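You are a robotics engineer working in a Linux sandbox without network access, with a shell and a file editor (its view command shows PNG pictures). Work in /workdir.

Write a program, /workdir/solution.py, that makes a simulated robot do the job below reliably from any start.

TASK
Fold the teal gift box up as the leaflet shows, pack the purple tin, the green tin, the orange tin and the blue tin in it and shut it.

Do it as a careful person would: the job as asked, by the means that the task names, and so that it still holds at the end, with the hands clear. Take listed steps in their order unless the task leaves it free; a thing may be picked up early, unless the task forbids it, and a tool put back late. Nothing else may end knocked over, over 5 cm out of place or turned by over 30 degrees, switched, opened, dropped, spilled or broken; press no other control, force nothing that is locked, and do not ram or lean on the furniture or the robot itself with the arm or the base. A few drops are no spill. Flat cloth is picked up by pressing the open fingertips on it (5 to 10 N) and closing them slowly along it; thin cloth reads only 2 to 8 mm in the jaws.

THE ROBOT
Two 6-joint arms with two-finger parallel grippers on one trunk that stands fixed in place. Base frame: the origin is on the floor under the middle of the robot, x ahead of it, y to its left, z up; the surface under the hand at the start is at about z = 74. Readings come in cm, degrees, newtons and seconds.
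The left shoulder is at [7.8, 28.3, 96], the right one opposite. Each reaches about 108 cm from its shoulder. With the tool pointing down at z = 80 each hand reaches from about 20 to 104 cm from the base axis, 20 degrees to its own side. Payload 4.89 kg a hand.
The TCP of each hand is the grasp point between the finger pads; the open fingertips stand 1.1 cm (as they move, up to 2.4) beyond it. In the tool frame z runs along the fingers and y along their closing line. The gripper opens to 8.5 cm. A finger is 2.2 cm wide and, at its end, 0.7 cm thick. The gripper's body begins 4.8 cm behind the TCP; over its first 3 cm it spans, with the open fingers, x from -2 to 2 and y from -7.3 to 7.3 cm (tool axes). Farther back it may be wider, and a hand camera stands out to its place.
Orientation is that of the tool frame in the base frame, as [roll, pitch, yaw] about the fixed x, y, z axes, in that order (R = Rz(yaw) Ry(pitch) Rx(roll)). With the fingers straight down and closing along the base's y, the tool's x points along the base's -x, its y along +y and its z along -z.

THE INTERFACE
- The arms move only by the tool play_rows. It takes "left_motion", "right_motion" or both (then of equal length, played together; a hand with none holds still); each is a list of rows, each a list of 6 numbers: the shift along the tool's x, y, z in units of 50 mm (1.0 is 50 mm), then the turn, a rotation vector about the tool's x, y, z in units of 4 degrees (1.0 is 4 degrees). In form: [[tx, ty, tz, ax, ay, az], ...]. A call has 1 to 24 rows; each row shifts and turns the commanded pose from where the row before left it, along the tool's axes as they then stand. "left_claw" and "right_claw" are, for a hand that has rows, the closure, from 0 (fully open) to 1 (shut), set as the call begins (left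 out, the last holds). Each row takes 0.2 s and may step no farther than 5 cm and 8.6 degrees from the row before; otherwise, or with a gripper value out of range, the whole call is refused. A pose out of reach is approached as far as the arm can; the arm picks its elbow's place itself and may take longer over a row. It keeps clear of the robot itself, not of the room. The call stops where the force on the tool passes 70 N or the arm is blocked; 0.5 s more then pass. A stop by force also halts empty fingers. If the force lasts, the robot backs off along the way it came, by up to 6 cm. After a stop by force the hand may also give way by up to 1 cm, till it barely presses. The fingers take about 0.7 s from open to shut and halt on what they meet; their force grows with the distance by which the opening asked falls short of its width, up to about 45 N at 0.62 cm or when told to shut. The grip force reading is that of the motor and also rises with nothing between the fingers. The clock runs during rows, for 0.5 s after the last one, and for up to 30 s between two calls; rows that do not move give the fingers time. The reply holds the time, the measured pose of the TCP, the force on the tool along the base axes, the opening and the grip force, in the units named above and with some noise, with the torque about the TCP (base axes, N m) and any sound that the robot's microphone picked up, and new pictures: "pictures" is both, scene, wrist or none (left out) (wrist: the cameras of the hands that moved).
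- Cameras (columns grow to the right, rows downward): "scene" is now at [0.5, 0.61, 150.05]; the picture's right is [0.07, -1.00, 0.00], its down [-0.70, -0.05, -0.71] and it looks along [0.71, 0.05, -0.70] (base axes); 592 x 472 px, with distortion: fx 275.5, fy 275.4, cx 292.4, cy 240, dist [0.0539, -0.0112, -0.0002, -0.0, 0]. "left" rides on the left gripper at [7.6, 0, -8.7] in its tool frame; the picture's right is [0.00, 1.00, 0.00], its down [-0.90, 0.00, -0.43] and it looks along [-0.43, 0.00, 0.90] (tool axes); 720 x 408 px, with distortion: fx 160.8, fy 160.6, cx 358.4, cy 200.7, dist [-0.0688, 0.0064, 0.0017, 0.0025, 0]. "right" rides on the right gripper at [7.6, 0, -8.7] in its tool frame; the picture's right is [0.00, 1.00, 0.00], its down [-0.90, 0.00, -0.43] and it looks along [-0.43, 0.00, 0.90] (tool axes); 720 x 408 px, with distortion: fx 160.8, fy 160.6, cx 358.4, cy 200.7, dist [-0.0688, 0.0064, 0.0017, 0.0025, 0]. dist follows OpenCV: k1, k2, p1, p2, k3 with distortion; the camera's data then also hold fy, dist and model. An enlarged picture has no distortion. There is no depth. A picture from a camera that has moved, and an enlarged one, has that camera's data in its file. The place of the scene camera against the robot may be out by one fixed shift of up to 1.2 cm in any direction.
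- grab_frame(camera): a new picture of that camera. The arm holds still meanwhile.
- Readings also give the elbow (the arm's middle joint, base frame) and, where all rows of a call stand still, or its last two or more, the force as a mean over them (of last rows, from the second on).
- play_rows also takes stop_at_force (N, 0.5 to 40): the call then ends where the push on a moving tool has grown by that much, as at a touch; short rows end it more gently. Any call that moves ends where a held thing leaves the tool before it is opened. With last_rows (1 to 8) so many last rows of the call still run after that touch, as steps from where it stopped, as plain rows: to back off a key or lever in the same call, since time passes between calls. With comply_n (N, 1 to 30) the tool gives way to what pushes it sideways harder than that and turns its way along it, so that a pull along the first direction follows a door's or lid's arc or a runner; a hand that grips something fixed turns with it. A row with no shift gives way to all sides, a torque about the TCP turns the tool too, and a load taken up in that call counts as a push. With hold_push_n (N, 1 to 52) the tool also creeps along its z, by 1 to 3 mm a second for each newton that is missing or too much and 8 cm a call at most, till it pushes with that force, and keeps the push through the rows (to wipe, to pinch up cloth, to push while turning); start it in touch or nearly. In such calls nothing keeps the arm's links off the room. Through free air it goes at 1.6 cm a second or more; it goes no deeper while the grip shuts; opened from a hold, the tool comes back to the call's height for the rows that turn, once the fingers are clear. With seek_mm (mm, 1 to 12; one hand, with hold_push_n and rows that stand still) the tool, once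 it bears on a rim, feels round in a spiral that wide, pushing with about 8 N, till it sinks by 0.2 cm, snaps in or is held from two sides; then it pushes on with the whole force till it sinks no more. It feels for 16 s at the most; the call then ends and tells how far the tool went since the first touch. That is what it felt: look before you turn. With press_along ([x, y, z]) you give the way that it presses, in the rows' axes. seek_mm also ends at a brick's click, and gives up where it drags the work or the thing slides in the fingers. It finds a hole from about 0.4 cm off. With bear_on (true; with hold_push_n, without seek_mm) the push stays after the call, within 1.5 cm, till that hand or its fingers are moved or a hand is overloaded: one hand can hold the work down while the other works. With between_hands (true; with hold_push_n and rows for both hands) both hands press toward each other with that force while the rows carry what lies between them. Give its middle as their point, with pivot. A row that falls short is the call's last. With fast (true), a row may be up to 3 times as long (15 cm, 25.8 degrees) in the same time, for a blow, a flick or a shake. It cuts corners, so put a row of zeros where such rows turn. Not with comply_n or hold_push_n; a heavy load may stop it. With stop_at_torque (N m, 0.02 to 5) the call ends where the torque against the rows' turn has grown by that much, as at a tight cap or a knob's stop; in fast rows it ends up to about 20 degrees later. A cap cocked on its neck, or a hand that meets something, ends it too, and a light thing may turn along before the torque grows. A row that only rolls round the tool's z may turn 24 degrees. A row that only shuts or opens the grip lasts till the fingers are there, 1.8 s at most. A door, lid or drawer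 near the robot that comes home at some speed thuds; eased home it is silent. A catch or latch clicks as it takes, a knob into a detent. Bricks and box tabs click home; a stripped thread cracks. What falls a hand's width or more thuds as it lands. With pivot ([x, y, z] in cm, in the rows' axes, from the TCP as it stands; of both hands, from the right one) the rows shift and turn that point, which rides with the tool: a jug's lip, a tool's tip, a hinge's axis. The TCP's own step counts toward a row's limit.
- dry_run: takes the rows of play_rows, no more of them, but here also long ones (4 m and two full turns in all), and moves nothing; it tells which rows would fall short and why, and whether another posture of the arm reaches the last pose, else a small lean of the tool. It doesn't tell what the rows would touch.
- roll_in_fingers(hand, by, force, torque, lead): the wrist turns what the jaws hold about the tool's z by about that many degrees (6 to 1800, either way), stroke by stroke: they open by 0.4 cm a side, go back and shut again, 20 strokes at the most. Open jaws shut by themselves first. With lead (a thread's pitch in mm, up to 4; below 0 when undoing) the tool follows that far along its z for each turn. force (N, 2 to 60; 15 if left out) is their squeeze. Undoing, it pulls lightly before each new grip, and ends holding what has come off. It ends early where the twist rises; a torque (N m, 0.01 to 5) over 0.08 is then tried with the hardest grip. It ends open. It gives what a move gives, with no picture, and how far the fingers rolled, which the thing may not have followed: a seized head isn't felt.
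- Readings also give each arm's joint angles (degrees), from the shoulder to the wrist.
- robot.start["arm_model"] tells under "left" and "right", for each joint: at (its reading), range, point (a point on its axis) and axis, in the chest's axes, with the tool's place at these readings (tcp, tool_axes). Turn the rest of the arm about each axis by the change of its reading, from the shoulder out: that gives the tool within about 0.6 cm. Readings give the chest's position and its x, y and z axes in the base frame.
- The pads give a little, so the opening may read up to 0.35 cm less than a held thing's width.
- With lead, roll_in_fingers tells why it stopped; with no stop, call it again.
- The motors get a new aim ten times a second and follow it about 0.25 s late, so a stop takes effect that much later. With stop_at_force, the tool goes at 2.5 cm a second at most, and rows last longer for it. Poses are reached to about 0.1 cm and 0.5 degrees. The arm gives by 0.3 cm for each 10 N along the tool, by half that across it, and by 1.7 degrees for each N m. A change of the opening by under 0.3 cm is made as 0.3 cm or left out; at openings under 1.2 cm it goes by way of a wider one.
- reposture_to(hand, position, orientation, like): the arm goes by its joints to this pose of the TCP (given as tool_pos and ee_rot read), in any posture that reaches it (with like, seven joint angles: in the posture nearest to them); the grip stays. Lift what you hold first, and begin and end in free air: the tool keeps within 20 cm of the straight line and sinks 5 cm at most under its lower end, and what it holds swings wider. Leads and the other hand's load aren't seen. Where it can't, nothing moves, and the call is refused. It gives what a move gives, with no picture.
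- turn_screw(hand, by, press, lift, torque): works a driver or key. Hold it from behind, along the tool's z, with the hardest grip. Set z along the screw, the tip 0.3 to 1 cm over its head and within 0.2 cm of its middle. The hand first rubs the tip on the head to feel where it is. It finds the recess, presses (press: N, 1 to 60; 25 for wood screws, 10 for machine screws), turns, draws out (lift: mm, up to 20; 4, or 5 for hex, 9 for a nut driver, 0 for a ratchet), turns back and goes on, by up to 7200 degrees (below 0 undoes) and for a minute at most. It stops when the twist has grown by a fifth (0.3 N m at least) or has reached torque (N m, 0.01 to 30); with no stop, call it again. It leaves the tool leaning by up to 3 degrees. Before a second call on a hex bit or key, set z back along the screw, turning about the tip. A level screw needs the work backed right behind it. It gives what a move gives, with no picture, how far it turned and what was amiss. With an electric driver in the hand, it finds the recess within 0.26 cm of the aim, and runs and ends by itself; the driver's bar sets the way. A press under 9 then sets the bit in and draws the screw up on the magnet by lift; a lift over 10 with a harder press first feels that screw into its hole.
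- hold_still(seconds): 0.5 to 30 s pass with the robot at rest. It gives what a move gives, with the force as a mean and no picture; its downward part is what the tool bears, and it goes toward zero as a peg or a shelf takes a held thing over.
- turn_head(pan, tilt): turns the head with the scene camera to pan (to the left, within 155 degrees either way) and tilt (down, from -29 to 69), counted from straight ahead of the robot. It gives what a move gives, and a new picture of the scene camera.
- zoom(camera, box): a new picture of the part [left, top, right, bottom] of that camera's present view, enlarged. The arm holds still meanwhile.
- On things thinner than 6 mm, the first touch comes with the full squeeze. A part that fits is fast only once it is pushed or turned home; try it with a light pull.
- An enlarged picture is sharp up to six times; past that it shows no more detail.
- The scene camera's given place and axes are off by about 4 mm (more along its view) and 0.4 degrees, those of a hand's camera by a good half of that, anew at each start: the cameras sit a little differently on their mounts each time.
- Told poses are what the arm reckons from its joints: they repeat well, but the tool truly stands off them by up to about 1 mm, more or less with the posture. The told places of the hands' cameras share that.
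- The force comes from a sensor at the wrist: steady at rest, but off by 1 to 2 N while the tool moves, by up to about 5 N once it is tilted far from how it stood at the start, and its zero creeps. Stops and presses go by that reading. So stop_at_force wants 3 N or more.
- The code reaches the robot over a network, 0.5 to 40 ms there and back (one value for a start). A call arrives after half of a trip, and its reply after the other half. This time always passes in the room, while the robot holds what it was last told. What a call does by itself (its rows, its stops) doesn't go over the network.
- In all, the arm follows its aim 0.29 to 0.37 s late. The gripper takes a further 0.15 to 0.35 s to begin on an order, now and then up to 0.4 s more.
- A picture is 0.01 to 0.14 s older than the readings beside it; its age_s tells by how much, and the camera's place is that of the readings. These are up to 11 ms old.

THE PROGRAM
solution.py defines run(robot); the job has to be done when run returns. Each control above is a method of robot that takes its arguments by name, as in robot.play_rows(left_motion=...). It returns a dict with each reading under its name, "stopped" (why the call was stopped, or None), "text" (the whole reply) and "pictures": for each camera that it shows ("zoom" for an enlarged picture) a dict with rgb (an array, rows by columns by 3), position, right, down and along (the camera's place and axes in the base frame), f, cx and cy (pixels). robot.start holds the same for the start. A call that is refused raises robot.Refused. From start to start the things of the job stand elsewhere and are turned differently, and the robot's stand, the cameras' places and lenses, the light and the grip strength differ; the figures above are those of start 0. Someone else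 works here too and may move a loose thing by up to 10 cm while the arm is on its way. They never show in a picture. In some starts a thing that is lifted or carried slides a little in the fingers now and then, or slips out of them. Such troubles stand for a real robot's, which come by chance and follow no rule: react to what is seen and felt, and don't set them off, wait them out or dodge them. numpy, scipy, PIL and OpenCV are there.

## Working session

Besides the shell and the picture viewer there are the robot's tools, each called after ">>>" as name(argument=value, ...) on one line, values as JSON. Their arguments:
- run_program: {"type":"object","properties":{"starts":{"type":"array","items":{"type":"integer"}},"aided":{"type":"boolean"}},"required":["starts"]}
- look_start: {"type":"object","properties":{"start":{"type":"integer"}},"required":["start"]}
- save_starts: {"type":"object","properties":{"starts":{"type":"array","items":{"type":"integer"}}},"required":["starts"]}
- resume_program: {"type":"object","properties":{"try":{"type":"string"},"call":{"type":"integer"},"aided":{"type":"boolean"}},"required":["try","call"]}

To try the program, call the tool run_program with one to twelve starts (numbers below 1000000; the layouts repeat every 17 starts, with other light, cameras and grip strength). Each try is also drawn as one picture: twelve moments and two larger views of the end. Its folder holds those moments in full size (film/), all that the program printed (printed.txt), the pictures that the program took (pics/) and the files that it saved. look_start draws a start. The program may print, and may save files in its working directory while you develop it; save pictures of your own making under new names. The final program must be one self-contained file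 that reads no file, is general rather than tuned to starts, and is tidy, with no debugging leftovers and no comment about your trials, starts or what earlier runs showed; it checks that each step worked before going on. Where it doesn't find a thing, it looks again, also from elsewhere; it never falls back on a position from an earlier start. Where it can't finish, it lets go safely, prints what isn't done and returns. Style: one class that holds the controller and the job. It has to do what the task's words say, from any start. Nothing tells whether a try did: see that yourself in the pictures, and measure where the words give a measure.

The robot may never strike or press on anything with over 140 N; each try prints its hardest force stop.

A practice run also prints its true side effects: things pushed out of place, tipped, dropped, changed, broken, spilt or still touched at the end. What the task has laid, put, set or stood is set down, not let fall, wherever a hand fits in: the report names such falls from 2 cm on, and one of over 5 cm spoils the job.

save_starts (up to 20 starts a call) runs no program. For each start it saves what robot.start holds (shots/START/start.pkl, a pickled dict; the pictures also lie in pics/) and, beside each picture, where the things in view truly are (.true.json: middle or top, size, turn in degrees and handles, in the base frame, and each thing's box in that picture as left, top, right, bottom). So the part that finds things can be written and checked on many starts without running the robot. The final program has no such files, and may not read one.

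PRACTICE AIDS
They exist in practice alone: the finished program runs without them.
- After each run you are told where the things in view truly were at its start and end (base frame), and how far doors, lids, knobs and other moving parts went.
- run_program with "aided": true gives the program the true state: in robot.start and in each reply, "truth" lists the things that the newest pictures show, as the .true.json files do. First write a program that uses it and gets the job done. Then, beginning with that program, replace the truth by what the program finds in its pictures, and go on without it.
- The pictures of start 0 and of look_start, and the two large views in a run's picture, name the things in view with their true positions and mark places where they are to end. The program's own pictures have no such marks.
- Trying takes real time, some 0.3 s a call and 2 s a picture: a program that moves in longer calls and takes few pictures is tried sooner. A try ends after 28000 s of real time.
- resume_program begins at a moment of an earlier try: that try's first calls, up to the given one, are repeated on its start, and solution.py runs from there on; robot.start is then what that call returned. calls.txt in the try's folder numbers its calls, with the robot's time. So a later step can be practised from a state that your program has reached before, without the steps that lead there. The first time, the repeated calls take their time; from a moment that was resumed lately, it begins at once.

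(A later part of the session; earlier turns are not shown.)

```bash
cd /workdir/dev; cat p1.py
```

```text
"""Fold a mailer-style gift box from its flat blank, pack four tins in it and shut it.

Lengths are in cm, angles in degrees, forces in N. The box frame has its origin on the table
under the middle of the box's floor, y toward the lid, x across and away from the robot, z up.
"""
import re

import cv2
import numpy as np
from scipy.optimize import least_squares
from scipy.spatial.transform import Rotation

HANDS = ('left', 'right')
X, Y, UP = np.eye(3)
FULL_OPENING = 8.53

CARD = 0.27
TIN_RADIUS, TIN_HEIGHT = 2.3, 2.2
TIN_HUES = {'purple': 280, 'green': 115, 'orange': 27, 'blue': 218}
NEAR, FAR = -1, 1
SIDE_NAMES = {NEAR: 'near', FAR: 'far'}


def blank_panels():
    """name -> (parent, point on the hinge, way out from the hinge, outline) in the flat blank."""
    def across(y0, half0, y1, half1):
        return [(-half0, y0), (half0, y0), (half1, y1), (-half1, y1)]

    panels = {
        'floor': (None, (0, 0), (0, 1), across(-8.65, 8.1, 8.65, 8.1)),
        'front wall': ('floor', (0, -8.65), (0, -1), across(-8.65, 8.3, -13.0, 8.3)),
        'wall top': ('front wall', (0, -13.0), (0, -1), across(-13.0, 7.9, -13.6, 7.9)),
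        'inner wall': ('wall top', (0, -13.6), (0, -1), across(-13.6, 7.9, -17.8, 7.6)),
        'back wall': ('floor', (0, 8.65), (0, 1), across(8.65, 8.2, 13.0, 8.2)),
        'lid': ('back wall', (0, 13.0), (0, 1), across(13.0, 7.75, 29.25, 7.75)),
        'flap': ('lid', (0, 29.25), (0, 1), across(29.25, 7.2, 32.65, 6.1)),
    }
    outlines = {
        'side': [(8.1, -8.4), (12.45, -8.4), (12.45, 8.4), (8.1, 8.4)],
        'front ear': [(8.45, -8.4), (8.45, -13.9), (11.3, -13.9), (12.3, -11.95), (12.3, -8.4)],
        'back ear': [(8.45, 8.4), (12.3, 8.4), (12.3, 11.35), (11.2, 13.3), (8.45, 13.3)],
        'wing': [(7.75, 13.45), (9.2, 14.2), (10.3, 15.55), (11.2, 17.35), (11.2, 27.1), (7.75, 28.5)],
    }
    for s, word in SIDE_NAMES.items():
        for part, parent, hinge, out in (('side', 'floor', (8.1 * s, 0), (s, 0)),
                                         ('front ear', f'{word} side', (0, -8.4), (0, -1)),
                                         ('back ear', f'{word} side', (0, 8.4), (0, 1)),
                                         ('wing', 'lid', (7.75 * s, 0), (s, 0))):
            panels[f'{word} {part}'] = (parent, hinge, out, [(s * x, y) for x, y in outlines[part]])
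    return panels


def outline_samples(name, spacing=0.5):
    """Points along a panel's outline, their outward normals, and whether each lies on a cut edge."""
    corners = np.array(PANELS[name][3], float)
    hinges = [p[1:3] for key, p in PANELS.items() if p[0] and name in (key, p[0])]
    points, normals, cut = [], [], []
    for a, b in zip(corners, np.roll(corners, -1, axis=0)):
        length = np.linalg.norm(b - a)
        normal = np.array([b[1] - a[1], a[0] - b[0]]) / length
        normal *= np.sign(normal @ (a - corners.mean(axis=0)))
        creased = any(abs((a - at) @ out) + abs((b - at) @ out) < 0.01 for at, out in hinges)
        count = max(1, int(length / spacing))
        for share in (np.arange(count) + 0.5) / count:
            points.append([*(a + share * (b - a)), 0])
            normals.append([*normal, 0])
            cut.append(not creased)
    return np.array(points), np.array(normals), np.array(cut)


PANELS = blank_panels()
SAMPLES = {name: outline_samples(name) for name in PANELS}


def sin(degrees):
    return np.sin(np.radians(degrees))


def cos(degrees):
    return np.cos(np.radians(degrees))


def unit(vector):
    return np.asarray(vector, float) / np.linalg.norm(vector)


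def level(heading):
    """The level direction that many degrees left of straight ahead."""
    return np.array([cos(heading), sin(heading), 0.0])


def heading_of(vector):
    return float(np.degrees(np.arctan2(vector[1], vector[0])))


def wrap(degrees):
    return (degrees + 180) % 360 - 180


def turned(vector):
    """The matrix of a rotation vector in degrees."""
    return cv2.Rodrigues(np.radians(np.asarray(vector, float)))[0]


def tool_axes(along, camera_side):
    """The tool's axes for fingers that point `along`, with the hand camera toward `camera_side`."""
    z = unit(along)
    x = unit(camera_side - z * (z @ camera_side))
    return np.column_stack([x, np.cross(z, x), z])


def leaning(toward, degrees):
    """The way that the fingers point when the wrist leans from upright toward a level direction."""
    return -UP * cos(degrees) - np.asarray(toward) * sin(degrees)


def in_steps(start, goals, step, turn):
    """Fill in a list of {hand: pose} so that no step is longer, or turns more, than given."""
    filled = []
    for goal in goals:
        spins = {hand: Rotation.from_matrix(axes @ start[hand][1].T).as_rotvec(degrees=True)
                 for hand, (_, axes) in goal.items()}
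        count = max(max(np.linalg.norm(position - start[hand][0]) / step, np.linalg.norm(spins[hand]) / turn)
                    for hand, (position, _) in goal.items())
        count = max(1, int(np.ceil(count - 1e-6)))
        for share in np.arange(1, count + 1) / count:
            filled.append({hand: (start[hand][0] + share * (position - start[hand][0]),
                                  turned(share * spins[hand]) @ start[hand][1])
                           for hand, (position, _) in goal.items()})
        start = goal
    return filled


def as_rows(poses):
    """The rows of play_rows that lead from each pose of the TCP to the next."""
    return [[*(axes.T @ (next_position - position) / 5).tolist(),
             *(Rotation.from_matrix(axes.T @ next_axes).as_rotvec(degrees=True) / 4).tolist()]
            for (position, axes), (next_position, next_axes) in zip(poses, poses[1:])]


def finger_reach(opening):
    """How far the fingertips stand beyond the TCP."""
    return float(np.interp(opening, [0, 2.12, 4.23, 6.44, 8.53], [2.36, 2.38, 2.19, 1.77, 1.1]))


def place_panels(pose, folds, table, mirror):
    """name -> (matrix, offset) that take a panel's points in the flat blank to the base frame."""
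    lid_way = level(pose[2])
    axes = np.column_stack([mirror * np.cross(lid_way, UP), lid_way, UP])
    placed = {'floor': (axes, np.array([pose[0], pose[1], table + CARD / 2]))}
    for name, (parent, hinge, out, _) in PANELS.items():
        if parent:
            matrix, offset = placed[parent]
            fold = turned(np.array([out[1], -out[0], 0]) * folds[name])
            hinge = np.array([*hinge, 0])
            placed[name] = (matrix @ fold, offset + matrix @ (hinge - fold @ hinge))
    return placed


def remounted(view, fix):
    """A picture whose camera is shifted by fix[:3] and turned by fix[3:], along its own axes."""
    return {**view, 'position': view['position'] + fix[:3] @ view['axes'], 'axes': turned(fix[3:]) @ view['axes']}


def project(view, points):
    """The pixels at which a picture shows points of the base frame."""
    seen = (np.asarray(points, float) - view['position']) @ view['axes'].T
    depth = np.maximum(seen[..., 2], 0.2 * np.linalg.norm(seen, axis=-1))
    x, y = seen[..., 0] / depth, seen[..., 1] / depth
    k1, k2, p1, p2, k3 = view.get('dist', (0, 0, 0, 0, 0))
    r2 = x * x + y * y
    gain = 1 + r2 * (k1 + r2 * (k2 + r2 * k3))
    u = x * gain + 2 * p1 * x * y + p2 * (r2 + 2 * x * x)
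    v = y * gain + 2 * p2 * x * y + p1 * (r2 + 2 * y * y)
    return np.stack([view['cx'] + view['f'] * u, view['cy'] + view.get('fy', view['f']) * v], axis=-1)


def sample(image, pixels):
    pixels = pixels.astype(np.float32)
    return cv2.remap(image, pixels[..., 0], pixels[..., 1], cv2.INTER_LINEAR, borderValue=0)


def plane_grid(middle, half, height, cell):
    """Base-frame points of a level grid; rows go along x and columns along y."""
    steps = np.arange(-half, half + cell / 2, cell)
    x, y = np.meshgrid(middle[0] + steps, middle[1] + steps, indexing='ij')
    return np.stack([x, y, np.full_like(x, height)], axis=-1)


def teal_and_light(rgb):
    """How far green exceeds red (made up for where it is overexposed), and the brightness."""
    red, green = rgb[..., 0].astype(np.float32), rgb[..., 1].astype(np.float32)
    green = np.where((green > 249) & (red < 228), np.maximum(green, 1.55 * red), green)
    return green - red, green + red + 20


def teal_mask(rgb):
    teal, light = teal_and_light(rgb)
    return (teal > 0.13 * light) & (rgb[..., 2] > 0.7 * rgb[..., 1]) & (rgb[..., 2] < 1.2 * rgb[..., 1])


def covered(placed, eye, points, but, ahead_only):
    """Which sight lines from the eye to the points meet a panel (ahead of the point, if so asked)."""
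    hit = np.zeros(len(points), bool)
    for name, (matrix, offset) in placed.items():
        start, rays = (eye - offset) @ matrix, (points - eye) @ matrix
        share = -start[2] / np.where(abs(rays[:, 2]) < 1e-9, 1e-9, rays[:, 2])
        edge, normals, _ = SAMPLES[name]
        beyond = ((start + share[:, None] * rays) @ normals.T - (edge * normals).sum(axis=1)).max(axis=1)
        inside = (beyond < 0.08) & (but != name)
        hit |= inside & (share < 1) if ahead_only else inside
    return hit


def expected_edges(view, placed):
    """The outline points at which a picture should pass from teal to something else."""
    eye = view['position']
    names, flat, rims, insides, outsides, tan = [], [], [], [], [], []
    for name, (matrix, offset) in placed.items():
        points, normals, cut = SAMPLES[name]
        facing = (eye - offset) @ matrix[:, 2]
        face = points + [0, 0, np.sign(facing) * CARD / 2]
        rim, outward = face @ matrix.T + offset, normals @ matrix.T
        to_eye = (eye - rim) / np.linalg.norm(eye - rim, axis=1)[:, None]
        slant = abs(to_eye @ matrix[:, 2])
        keep = slant > 0.2
        names += [name] * keep.sum()
        flat.append(face[keep])
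        rims.append(rim[keep])
        insides.append((rim - 0.4 * outward)[keep])
        outsides.append((rim + 0.45 * outward)[keep])
        tan.append((cut & ((outward * to_eye).sum(axis=1) > 0.45) & (outward[:, 2] > 0.3))[keep])
    names = np.array(names)
    flat, rims, insides, outsides, tan = map(np.concatenate, (flat, rims, insides, outsides, tan))
    keep = ~covered(placed, eye, insides, names, True) & ~covered(placed, eye, outsides, names, True)
    keep &= tan | ~covered(placed, eye, outsides, names, False)
    pixels = project(view, rims)
    keep &= (pixels > 4).all(axis=1) & (pixels < np.array(view['rgb'].shape[1::-1]) - 5).all(axis=1)
    names, flat, rims, outsides, pixels = names[keep], flat[keep], rims[keep], outsides[keep], pixels[keep]
    faces = np.array([placed[name][0][:, 2] for name in names]).reshape(-1, 3)
    along = project(view, rims + np.cross(faces, outsides - rims)) - pixels
    normals = along[:, ::-1] * [1, -1] / np.linalg.norm(along, axis=1)[:, None]
    normals *= np.sign(((project(view, outsides) - pixels) * normals).sum(axis=1))[:, None]
    pixel_size = np.linalg.norm(rims - eye, axis=1) / view['f']
    return {'names': names, 'flat': flat, 'pixels': pixels, 'normals': normals, 'size': pixel_size}


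def find_edges(view, edges, reach):
    """For each expected edge, how many pixels out the teal really ends (NaN: not within reach)."""
    if not len(edges['names']):
        return np.zeros(0)
    limit = np.maximum(reach / edges['size'], 1.5)[:, None]
    steps = np.arange(-int(limit.max()) - 4, int(limit.max()) + 5)
    strips = sample(view['rgb'], edges['pixels'][:, None] + edges['normals'][:, None] * steps[:, None])
    teal, light = teal_and_light(strips)
    fall = teal[:, 1:-3] - teal[:, 3:-1]
    steps = steps[2:-2]
    purity = teal / light
    ends = (purity[:, :-4] > 0.13) & (np.minimum(purity[:, 3:-1], purity[:, 4:]) < 0.6 * purity[:, :-4])
    score = ends * fall / light[:, :-4]
    peak = (fall >= np.roll(fall, 1, axis=1)) & (fall > np.roll(fall, -1, axis=1)) & (abs(steps) <= limit)
    best = (score * peak * (1 - 0.5 * abs(steps) / limit)).argmax(axis=1).clip(1, len(steps) - 2)
    rows = np.arange(len(best))
    before, at, after = (fall[rows, best + k] for k in (-1, 0, 1))
    shift = np.clip(0.5 * (after - before) / np.maximum(2 * at - before - after, 1e-6), -0.5, 0.5)
    return np.where((score * peak)[rows, best] > 0.06, steps[best] + shift, np.nan)


def fit_edges(scenes, spread, reaches=(1.0, 0.6, 0.35, 0.35)):
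    """The change of some unknowns that best lays the box's outline on the pictures.

    scenes(change) gives a list of (picture, placed panels); spread is the likely size of each change.
    """
    spread = np.asarray(spread, float)
    change = np.zeros(len(spread))
    for reach in reaches:
        matches = []
        for view, placed in scenes(change):
            edges = expected_edges(view, placed)
            out = find_edges(view, edges, reach)
            edges['pixels'] = edges['pixels'] + edges['normals'] * out[:, None]
            matches.append({key: value[np.isfinite(out)] for key, value in edges.items()})

        def misfit(trial):
            errors = [trial / spread * 0.15]
            for (view, placed), match in zip(scenes(trial), matches):
                points = np.zeros_like(match['flat'])
                for name, (matrix, offset) in placed.items():
                    own = match['names'] == name
                    points[own] = match['flat'][own] @ matrix.T + offset
                off = ((project(view, points) - match['pixels']) * match['normals']).sum(axis=1)
                errors.append(off * match['size'])
            return np.concatenate(errors)

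        change = least_squares(misfit, change, loss='cauchy', f_scale=reach / 3, x_scale=spread,
                               max_nfev=8).x
    return change


def edge_support(view, placed, names=None):
    """The share of the expected edges (of some panels, or all) that a picture really shows."""
    edges = expected_edges(view, placed)
    found = np.isfinite(find_edges(view, edges, 0.22))
    if names:
        found = found[np.isin(edges['names'], names)]
    return found.sum() / (len(found) + 4)


def match_silhouette(view, folds, table, mirror, middle, half, headings):
    """The rough pose [x, y, heading] at which the box best covers the teal in a picture."""
    cell, size = 0.5, 42
    grid = plane_grid(middle, half + size, table + CARD, cell)
    teal = sample(teal_mask(view['rgb']).astype(np.float32), project(view, grid))
    eye, span = view['position'], int(2 * size / cell) + 1
    best = (-np.inf, None)
    for heading in headings:
        shape = np.zeros((span, span), np.uint8)
        for name, (matrix, offset) in place_panels([*middle[:2], heading], folds, table, mirror).items():
            corners = np.pad(np.array(PANELS[name][3]), ((0, 0), (0, 1))) @ matrix.T + offset
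            shadow = eye + (corners - eye) * ((table + CARD - eye[2]) / (corners[:, 2] - eye[2]))[:, None]
            cells = (shadow[:, :2] - middle[:2] + size) / cell
            cv2.fillPoly(shape, [np.round(cells[:, ::-1] * 16).astype(np.int32)], 1, shift=4)
        template = 3.0 * shape - 2.0 * cv2.dilate(shape, np.ones((9, 9), np.uint8))
        scores = cv2.matchTemplate(teal, template.astype(np.float32), cv2.TM_CCORR) / shape.sum()
        row, column = np.unravel_index(scores.argmax(), scores.shape)
        if scores.max() > best[0]:
            best = (scores.max(), [middle[0] - half + row * cell, middle[1] - half + column * cell, heading])
    return np.array(best[1]), best[0]


def find_table_edge(view, middle, table):
    """The table's front edge near a point on it: (level direction onto the table, offset along it)."""
    light = np.log(view['rgb'].astype(np.float32).mean(axis=2) + 10)
    teal = cv2.dilate(teal_mask(view['rgb']).astype(np.float32), np.ones((3, 3)))
    backs, runs = np.arange(7, 36, 0.2), np.arange(-44, 44.1, 1.0)

    def contrast(heading):
        points = (np.array([*middle[:2], table]) - backs[:, None, None] * level(heading)
                  + runs[None, :, None] * level(heading + 90))
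        pixels = project(view, points)
        seen, hidden = sample(light, pixels), sample(teal, pixels) > 0
        steps = np.clip(seen[:-8] - seen[8:], -0.3, 0.8) * ~(hidden[:-8] | hidden[8:])
        scores = steps.mean(axis=1)
        top = max(0, scores.argmax() - 4)
        weights = np.maximum(scores[top:top + 9] - 0.7 * scores.max(), 0) + 1e-9
        return scores.max(), heading, np.average(backs[4:-4][top:top + 9], weights=weights)

    rough = max(contrast(heading) for heading in np.arange(-66, 67, 1.5))[1]
    score, heading, back = max(contrast(rough + more) for more in np.arange(-1.5, 1.6, 0.25))
    if score < 0.1:
        return None
    return level(heading), level(heading)[:2] @ middle[:2] - back


def colour_mask(rgb, colour):
    hue, saturation, value = np.moveaxis(cv2.cvtColor(rgb.astype(np.float32) / 255, cv2.COLOR_RGB2HSV), -1, 0)
    width, least = {'orange': (15, 0.58), 'blue': (20, 0.38)}.get(colour, (32, 0.27))
    return ((abs(wrap(hue - TIN_HUES[colour])) < width) & (saturation > least) & (value > 0.08)).astype(np.float32)


def find_tin(view, colour, ground, middle, half):
    """Where a tin stands at height `ground`, within `half` of a point: (place, how well it matches)."""
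    top, eye, cell = ground + TIN_HEIGHT, view['position'], 0.125
    mask = colour_mask(view['rgb'], colour)
    grid = plane_grid(middle, half, top, 0.4)
    amount = cv2.blur(sample(mask, project(view, grid)), (11, 11))
    best = (None, 0.0)
    for _ in range(4):
        if amount.max() < 0.06:
            break
        spot = grid[np.unravel_index(amount.argmax(), amount.shape)]
        amount[np.linalg.norm(grid - spot, axis=-1) < 4.5] = 0
        pixels = project(view, plane_grid(spot, 11, top, cell))
        coloured, grey = sample(mask, pixels), sample(view['rgb'], pixels).min(axis=2).astype(np.float32)
        around = np.median(grey)
        white = np.clip((grey - around) / max(grey.max() - around, 20), 0, 1)
        offsets = plane_grid((0, 0), 6, 0, cell)[..., :2]
        foot = (eye - spot)[:2] * TIN_HEIGHT / (eye[2] - ground)
        from_top = np.linalg.norm(offsets, axis=-1)
        from_body = np.min([np.linalg.norm(offsets - foot * s, axis=-1) for s in np.linspace(0, 1, 7)], axis=0)
        label, body = from_top < 1.5, (from_body < TIN_RADIUS) & (from_top > 1.9)
        outside = (from_body > TIN_RADIUS + 0.1) & (from_body < TIN_RADIUS + 1.0)

        def mean(image, part):
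            return cv2.matchTemplate(image, (part / part.sum()).astype(np.float32), cv2.TM_CCORR)

        scores = (mean(np.maximum(coloured, white * 0.5), body) + 0.5 * mean(white - coloured, label)
                  - mean(coloured + 0.5 * white, outside)) / 1.5
        scores *= np.minimum(1, mean(coloured, body) / 0.25)
        if scores.max() > best[1]:
            row, column = np.unravel_index(scores.argmax(), scores.shape)
            best = (np.array([spot[0] - 5 + row * cell, spot[1] - 5 + column * cell, ground]), float(scores.max()))
    return best
```

```bash
cd /workdir/dev; cat p2.py; cat dbg.py; cat mk.sh
```

```text
class GiftBoxJob:
    """The controller of both arms and the job itself."""

    def __init__(self, robot):
        self.robot = robot
        self.now = robot.start
        self.aim = {hand: self.tool_pose(hand) for hand in HANDS}
        self.opening = {hand: self.now[f'{hand}_width'] for hand in HANDS}
        self.holding_down = {}
        self.heard = ''
        self.scene = None
        self.scene_fix = np.zeros(6)
        self.table = 74.0
        self.edge = None
        self.pose = None
        self.mirror = 1
        self.front_hand, self.lid_hand = 'right', 'left'
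        self.folds = dict.fromkeys(PANELS, 0.0)
        self.tins = {}
        self.packed = {}

    # ---------------------------------------------------------------- moving

    def tool_pose(self, hand):
        axes = Rotation.from_euler('xyz', self.now[f'{hand}_ee_rot'], degrees=True).as_matrix()
        return np.array(self.now[f'{hand}_tool_pos'], float), axes

    def tip(self, hand):
        """Where the point between the fingertips is, in the base frame."""
        position, axes = self.tool_pose(hand)
        return position + axes[:, 2] * finger_reach(self.opening[hand])

    def force(self, hand):
        """The force on a hand, along the box's axes."""
        return np.array(self.now.get(f'{hand}_mean force', self.now[f'{hand}_ft_force'])) @ self.box_axes()

    def box_axes(self):
        lid_way = level(self.pose[2])
        return np.column_stack([self.mirror * np.cross(lid_way, UP), lid_way, UP])

    def to_base(self, point):
        return np.array([*self.pose[:2], self.table]) + self.box_axes() @ point

    def to_box(self, point):
        return (point - np.array([*self.pose[:2], self.table])) @ self.box_axes()

    def finger(self, tip, along=-UP, camera=-X):
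        """A pose of the fingertips, given in the box frame."""
        axes = self.box_axes()
        return self.to_base(tip), tool_axes(axes @ along, axes @ camera)

    def play(self, **arguments):
        self.now = self.robot.play_rows(**arguments)
        self.heard += ' '.join(re.findall(r'heard:.*', self.now['text']))
        return self.now['stopped']

    def move(self, paths, opening=None, step=4.5, turn=8.0, rest=0, carrying=False, **options):
        """Lead fingertips through poses (hand -> list). False if a touch or a lost load ended it."""
        self.opening.update(dict.fromkeys(paths, opening) if opening is not None else {})
        options.update({f'{hand}_claw': 1 - opening / FULL_OPENING for hand in paths if opening is not None})
        ahead = [{hand: (tip - axes[:, 2] * finger_reach(self.opening[hand]), axes)
                  for hand, (tip, axes) in zip(paths, poses)} for poses in zip(*paths.values())]
        ahead += ahead[-1:] * rest
        for _ in range(30):
            ahead = in_steps(self.aim, ahead, step, turn)
            batch = ahead[:24]
            rows = {f'{hand}_motion': as_rows([self.aim[hand]] + [poses[hand] for poses in batch]) for hand in paths}
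            stopped = self.play(**rows, **options)
            if stopped or 'out of reach' in self.now['text']:
                self.aim.update({hand: self.tool_pose(hand) for hand in (HANDS if stopped else paths)})
                if stopped and 'as much as was asked' in stopped:
                    return False
                if not stopped or 'left the tool' not in stopped:
                    raise RuntimeError(stopped or 'a pose is out of reach')
                if carrying:
                    return False
                for hand, push in self.holding_down.items():
                    self.bear(hand, push)
                row = re.search(r'row (\d+)', stopped)
                ahead = ahead[min(int(row.group(1)), len(batch)) - 1 if row else 0:]
                continue
            self.aim.update(batch[-1])
            ahead = ahead[24:]
            if not ahead:
                return True
        raise RuntimeError('a move is stopped again and again')

    def go(self, hand, *poses, **options):
        return self.move({hand: list(poses)}, **options)

    def aimed_tip(self, hand):
        position, axes = self.aim[hand]
        return position + axes[:, 2] * finger_reach(self.opening[hand]), axes

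    def shift(self, hand, by, **options):
        tip, axes = self.aimed_tip(hand)
        return self.go(hand, (tip + by, axes), **options)

    def over(self, hand, pose, height):
        """The poses that lead up to a height, across, and down to a pose."""
        def raised(tip, axes):
            return np.array([*tip[:2], max(tip[2], self.table + height)]), axes
        return [raised(*self.aimed_tip(hand)), raised(*pose), pose]

    def travel(self, hand, pose, height=8, **options):
        return self.go(hand, *self.over(hand, pose, height), **options)

    def touch_down(self, hand, depth, **options):
        """Lower a hand slowly until it bears on something. False if it doesn't."""
        return not self.shift(hand, -UP * depth, step=0.2, stop_at_force=4, **options)

    def wait(self, seconds):
        self.now = self.robot.hold_still(seconds=seconds)

    def bear(self, hand, push):
        down = self.aim[hand][1].T @ -UP
        self.play(**{f'{hand}_motion': [[0.0] * 6] * 6}, hold_push_n=push, bear_on=True, press_along=down.tolist())

    def hold_down(self, hand, x, y, push, lean=35):
        """Pin a level panel to the table, with the hand leaning toward its own end of the box."""
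        own = Y if hand == self.lid_hand else -Y
        pose = self.finger((x, y, CARD + 1.1 * sin(lean) + 0.15), leaning(own, lean), own)
        self.release(hand)
        self.go(hand, *self.over(hand, pose, 10)[:2], opening=4.5)
        self.go(hand, pose, rest=2)
        free = self.force(hand)
        self.bear(hand, push)
        self.holding_down[hand] = push
        if (self.force(hand) - free)[2] < 0.5 * push:
            raise RuntimeError('the holding hand bears on nothing')

    def release(self, hand):
        if self.holding_down.pop(hand, None):
            self.aim[hand] = self.tool_pose(hand)
            self.shift(hand, UP * 4, rest=1)
            self.aim[hand] = self.tool_pose(hand)

    def stand_by(self, hand, height=10):
        """Take a hand out of the scene camera's view, beyond its own end of the box."""
        self.release(hand)
        self.travel(hand, self.finger((-3, 42 if hand == self.lid_hand else -29, height + 2)), height)

    def park(self, *hands):
        for hand in hands:
            self.release(hand)
        rests = {hand: (np.array([42, 58 if hand == 'left' else -58, self.table + 28]), tool_axes(-UP, -X))
                 for hand in hands}
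        self.move({hand: self.over(hand, pose, 20) for hand, pose in rests.items()})

    # ---------------------------------------------------------------- seeing

    def picture(self, reply, fix=None):
        view = dict(next(iter(reply['pictures'].values())))
        view['position'] = np.array(view['position'], float)
        view['axes'] = np.array([view['right'], view['down'], view['along']], float)
        return view if fix is None else remounted(view, fix)

    def turn_head(self, pan, tilt):
        self.now = self.robot.turn_head(pan=pan, tilt=tilt)
        self.scene = self.picture(self.now)

    def zoom(self, camera, whole, points, fix=None):
        """An enlarged picture of the part of a camera's view `whole` that holds these points."""
        pixels = project(whole if fix is None else remounted(whole, fix), points)
        size = np.array(whole['rgb'].shape[1::-1])
        half = size / 2 * np.clip((np.ptp(pixels, axis=0) / size).max(), 1 / 8, 1)
        middle = np.clip((pixels.min(axis=0) + pixels.max(axis=0)) / 2, half, size - half)
        box = [int(value) for value in (*(middle - half), *(middle + half))]
        return self.picture(self.robot.zoom(camera=camera, box=box), fix)

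    def placed(self, pose=None, folds=None):
        return place_panels(self.pose if pose is None else pose, folds or self.folds, self.table, self.mirror)

    def view_box(self, margin=3):
        corners = np.concatenate([SAMPLES[name][0] @ matrix.T + offset
                                  for name, (matrix, offset) in self.placed().items()])
        points = np.concatenate([corners + margin * way for way in (X, -X, Y, -Y, 2 * UP)])
        return self.zoom('scene', self.scene, points, self.scene_fix)

    def fit_box(self, view, reaches=(1.2, 0.7, 0.4, 0.35)):
        """Fit the box's pose, and the folds that aren't flat, to a picture."""
        bent = [name for name, angle in self.folds.items() if angle]

        def folds(change):
            return {**self.folds, **{name: self.folds[name] + more for name, more in zip(bent, change[3:])}}

        change = fit_edges(lambda c: [(view, self.placed(self.pose + c[:3], folds(c)))],
                           [2, 2, 4] + [1.5] * len(bent), reaches)
        self.pose, self.folds = self.pose + change[:3], folds(change)
        return edge_support(view, self.placed())

    def gauge(self, view, name, low=0, high=130):
        """Set a fold to the angle at which the model agrees best with a picture."""
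        def agreement(angle):
            edges = expected_edges(view, self.placed(folds={**self.folds, name: angle}))
            found = np.isfinite(find_edges(view, edges, 0.2))
            return found.sum() - 0.7 * (~found).sum()

        angles = np.arange(low, high + 1, 3.0)
        scores = np.convolve(np.pad([agreement(angle) for angle in angles], 1, 'edge'), [1, 2, 1], 'valid')
        self.folds[name] = angles[scores.argmax()]

    def look(self, *unsure):
        """Find the box's pose anew, and measure the folds named."""
        pose, folds = self.pose, self.folds
        for margin in (3, 14, 25):
            self.pose, self.folds = pose, dict(folds)
            view = self.view_box(margin)
            if margin > 3:
                self.pose, _ = match_silhouette(view, folds, self.table, self.mirror, pose, margin,
                                                pose[2] + np.arange(-2 * margin, 2 * margin + 1, 2))
                view = self.view_box()
            support = self.fit_box(view)
            if unsure:
                for name in unsure:
                    self.gauge(view, name)
                support = self.fit_box(view, (0.5, 0.35))
            if support > 0.45:
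                return view
        self.pose, self.folds = pose, folds
        raise RuntimeError("the box isn't seen")

    def survey(self):
        """Find the blank and the table's edge, and share out the work between the hands."""
        self.park(*HANDS)
        for pan, tilt in ((0, 45), (35, 45), (-35, 45), (0, 30), (0, 60)):
            self.turn_head(pan, tilt)
            self.pose, score = match_silhouette(self.scene, self.folds, self.table, self.mirror,
                                                level(pan) * 75, 40, np.arange(0, 360, 4))
            if score > 0.65:
                break
        else:
            raise RuntimeError("the blank isn't seen")
        self.fit_box(self.view_box(), (2.0, 1.2, 0.7))
        self.calibrate()
        self.scene = self.picture(self.robot.grab_frame(camera='scene'))
        self.edge = find_table_edge(remounted(self.scene, self.scene_fix), self.pose, self.table)
        if self.edge is None:
            raise RuntimeError("the table's edge isn't seen")
        if np.cross(level(self.pose[2]), UP) @ self.edge[0] < 0:
            self.mirror, self.front_hand, self.lid_hand = -1, 'left', 'right'

    def calibrate(self):
        """Feel the table's height, and correct the scene camera by a hand camera's views of the blank."""
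        hand = 'left' if self.pose[1] > 0 else 'right'
        middle = self.to_base((0, 0, 0))
        self.travel(hand, (middle + UP * 2.5, tool_axes(-UP, -X)), 16, opening=0, rest=1)
        if not self.touch_down(hand, 5):
            raise RuntimeError("the table isn't felt")
        self.table = self.tip(hand)[2] - CARD
        views = []
        for side, along in ((Y, 5), (Y, -9), (-Y, 0)):
            tip = np.array([middle[0] - 3, middle[1] + along, self.table + 13])
            if side[1] < 0:
                self.go(hand, (tip, tool_axes(-UP, -X)))
            self.travel(hand, (tip, tool_axes(-UP, side)), 6, rest=1)
            views.append(self.picture(self.robot.grab_frame(camera=hand)))
        self.go(hand, (tip, tool_axes(-UP, -X)))
        self.park(hand)
        scene = self.view_box()
        self.pose, _ = match_silhouette(scene, self.folds, self.table, self.mirror, self.pose, 12,
                                        self.pose[2] + np.arange(-30, 31, 2))

        def scenes(change):
            placed = self.placed(self.pose + change[:3])
            return [(remounted(scene, change[3:9]), placed)] + [(remounted(v, change[9:]), placed) for v in views]

        change = fit_edges(scenes, [3, 3, 4] + [0.8] * 3 + [0.4] * 3 + [0.25] * 6, (3, 2, 1, 0.6, 0.35, 0.35))
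        if min(edge_support(*pair) for pair in scenes(change)) < 0.35:
            raise RuntimeError("the cameras disagree about the blank")
        self.pose, self.scene_fix = self.pose + change[:3], self.scene_fix + change[3:9]


import pickle, time, traceback
np.set_printoptions(precision=2, floatmode='fixed', suppress=True, linewidth=250)
SHORT={'near side':'nS','far side':'fS','near front ear':'nFe','far front ear':'fFe','front wall':'FW','wall top':'WT','inner wall':'IW','near back ear':'nBe','far back ear':'fBe','near wing':'nW','far wing':'fW','flap':'fl','back wall':'BW','lid':'lid'}
class Spy:
    def __init__(s,robot):
        s.r=robot; s.truth={}; s.fresh=set(); s.calls=0; s.start=robot.start; s.Refused=robot.Refused; s.take(robot.start)
    def take(s,r):
        s.fresh=set()
        for t in r.get('truth',[]) or []:
            k=t['name'].replace('teal gift box ',''); s.truth[k]=t; s.fresh.add(k)
        return r
    def __getattr__(s,k):
        def call(**a):
            s.calls+=1; r=s.take(getattr(s.r,k)(**a))
            if r.get('stopped') and 'as much as' not in r['stopped']: print('   STOP',s.calls,r['stopped'][:70])
            if 'heard' in r['text']: print('   ',re.findall('heard.*',r['text']))
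            if 'out of reach' in r['text']: print('   ',re.findall('.*out of reach.*',r['text']))
            return r
        return call
class Dbg(GiftBoxJob):
    verbose=(); depth=0
    def __init__(s,robot):
        super().__init__(Spy(robot)); s.looks=[]
    def tf(s):
        T=s.robot.truth; out={}
        for k in SHORT:
            n=k.replace('near','left' if s.mirror>0 else 'right').replace('far','right' if s.mirror>0 else 'left').replace(' wing',' lid wing').replace('flap','lid flap')
            if n in T: out[k]=T[n]['now']
        return out
    def tp(s):
        t=s.robot.truth.get('teal gift box'); return None if t is None else np.array([*t['centre'][:2],t['yaw']+90])
    def ta(s,*names): return ' '.join(f"{SHORT[k]}{v:.0f}" for k,v in s.tf().items() if (k in names if names else abs(v)>1.5))
    def log(s,*a): print(f"[{s.robot.calls} {s.now['clock']:.0f}s]",*a)
    def save(s):
        st={k:v for k,v in s.__dict__.items() if k not in('robot','now','looks','verbose')}
        pickle.dump(st,open(f'state{s.robot.calls}.pkl','wb'))
    def look(s,*u):
        before=(s.pose.copy(),dict(s.folds)); v=super().look(*u); T=s.tf(); tp=s.tp()
        s.looks.append(dict(view=v,before=before,unsure=u,pose=s.pose,folds=dict(s.folds),tf=T,tp=tp,table=s.table,mirror=s.mirror,call=s.robot.calls))
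        s.log('look',s.pose if tp is None else f"{s.pose} err{wrap(s.pose-tp)}",f"s{edge_support(v,s.placed()):.2f}",' '.join(f"{SHORT[k]}{s.folds[k]:.0f}"+(f"/{T[k]:.0f}" if k in T else '') for k in SHORT if abs(s.folds[k])>1.5 or abs(T.get(k,0))>1.5))
        return v
    def move(s,paths,**k):
        r=super().move(paths,**k)
        import sys
        f=sys._getframe(1); names=[]
        while f: names.append(f.f_code.co_name); f=f.f_back
        hit=[n for n in names if n in s.verbose]
        if hit and k.get('rest'):
            for h in paths: s.log('   ',hit[0],h[0],'tip',s.to_box(s.tip(h)),'F',s.force(h),f"w{s.now[h+'_width']:.2f}",s.ta())
        return r
    def step(s,name,*a,**k):
        s.log('>>',name,*a); r=getattr(s,name)(*a,**k); s.save(); return r
    def end(s):
        pickle.dump(s.looks,open('looks.pkl','wb')); s.log('end',s.ta())
def guarded(robot,f,state=None):
    b=Dbg(robot)
    if state: b.__dict__.update(state)
    try: f(b)
    except Exception: traceback.print_exc(limit=-4)
    b.end()
#!/bin/bash
cd /workdir/dev; cat "$@" > /workdir/solution.py; python3 -m py_compile /workdir/solution.py
```

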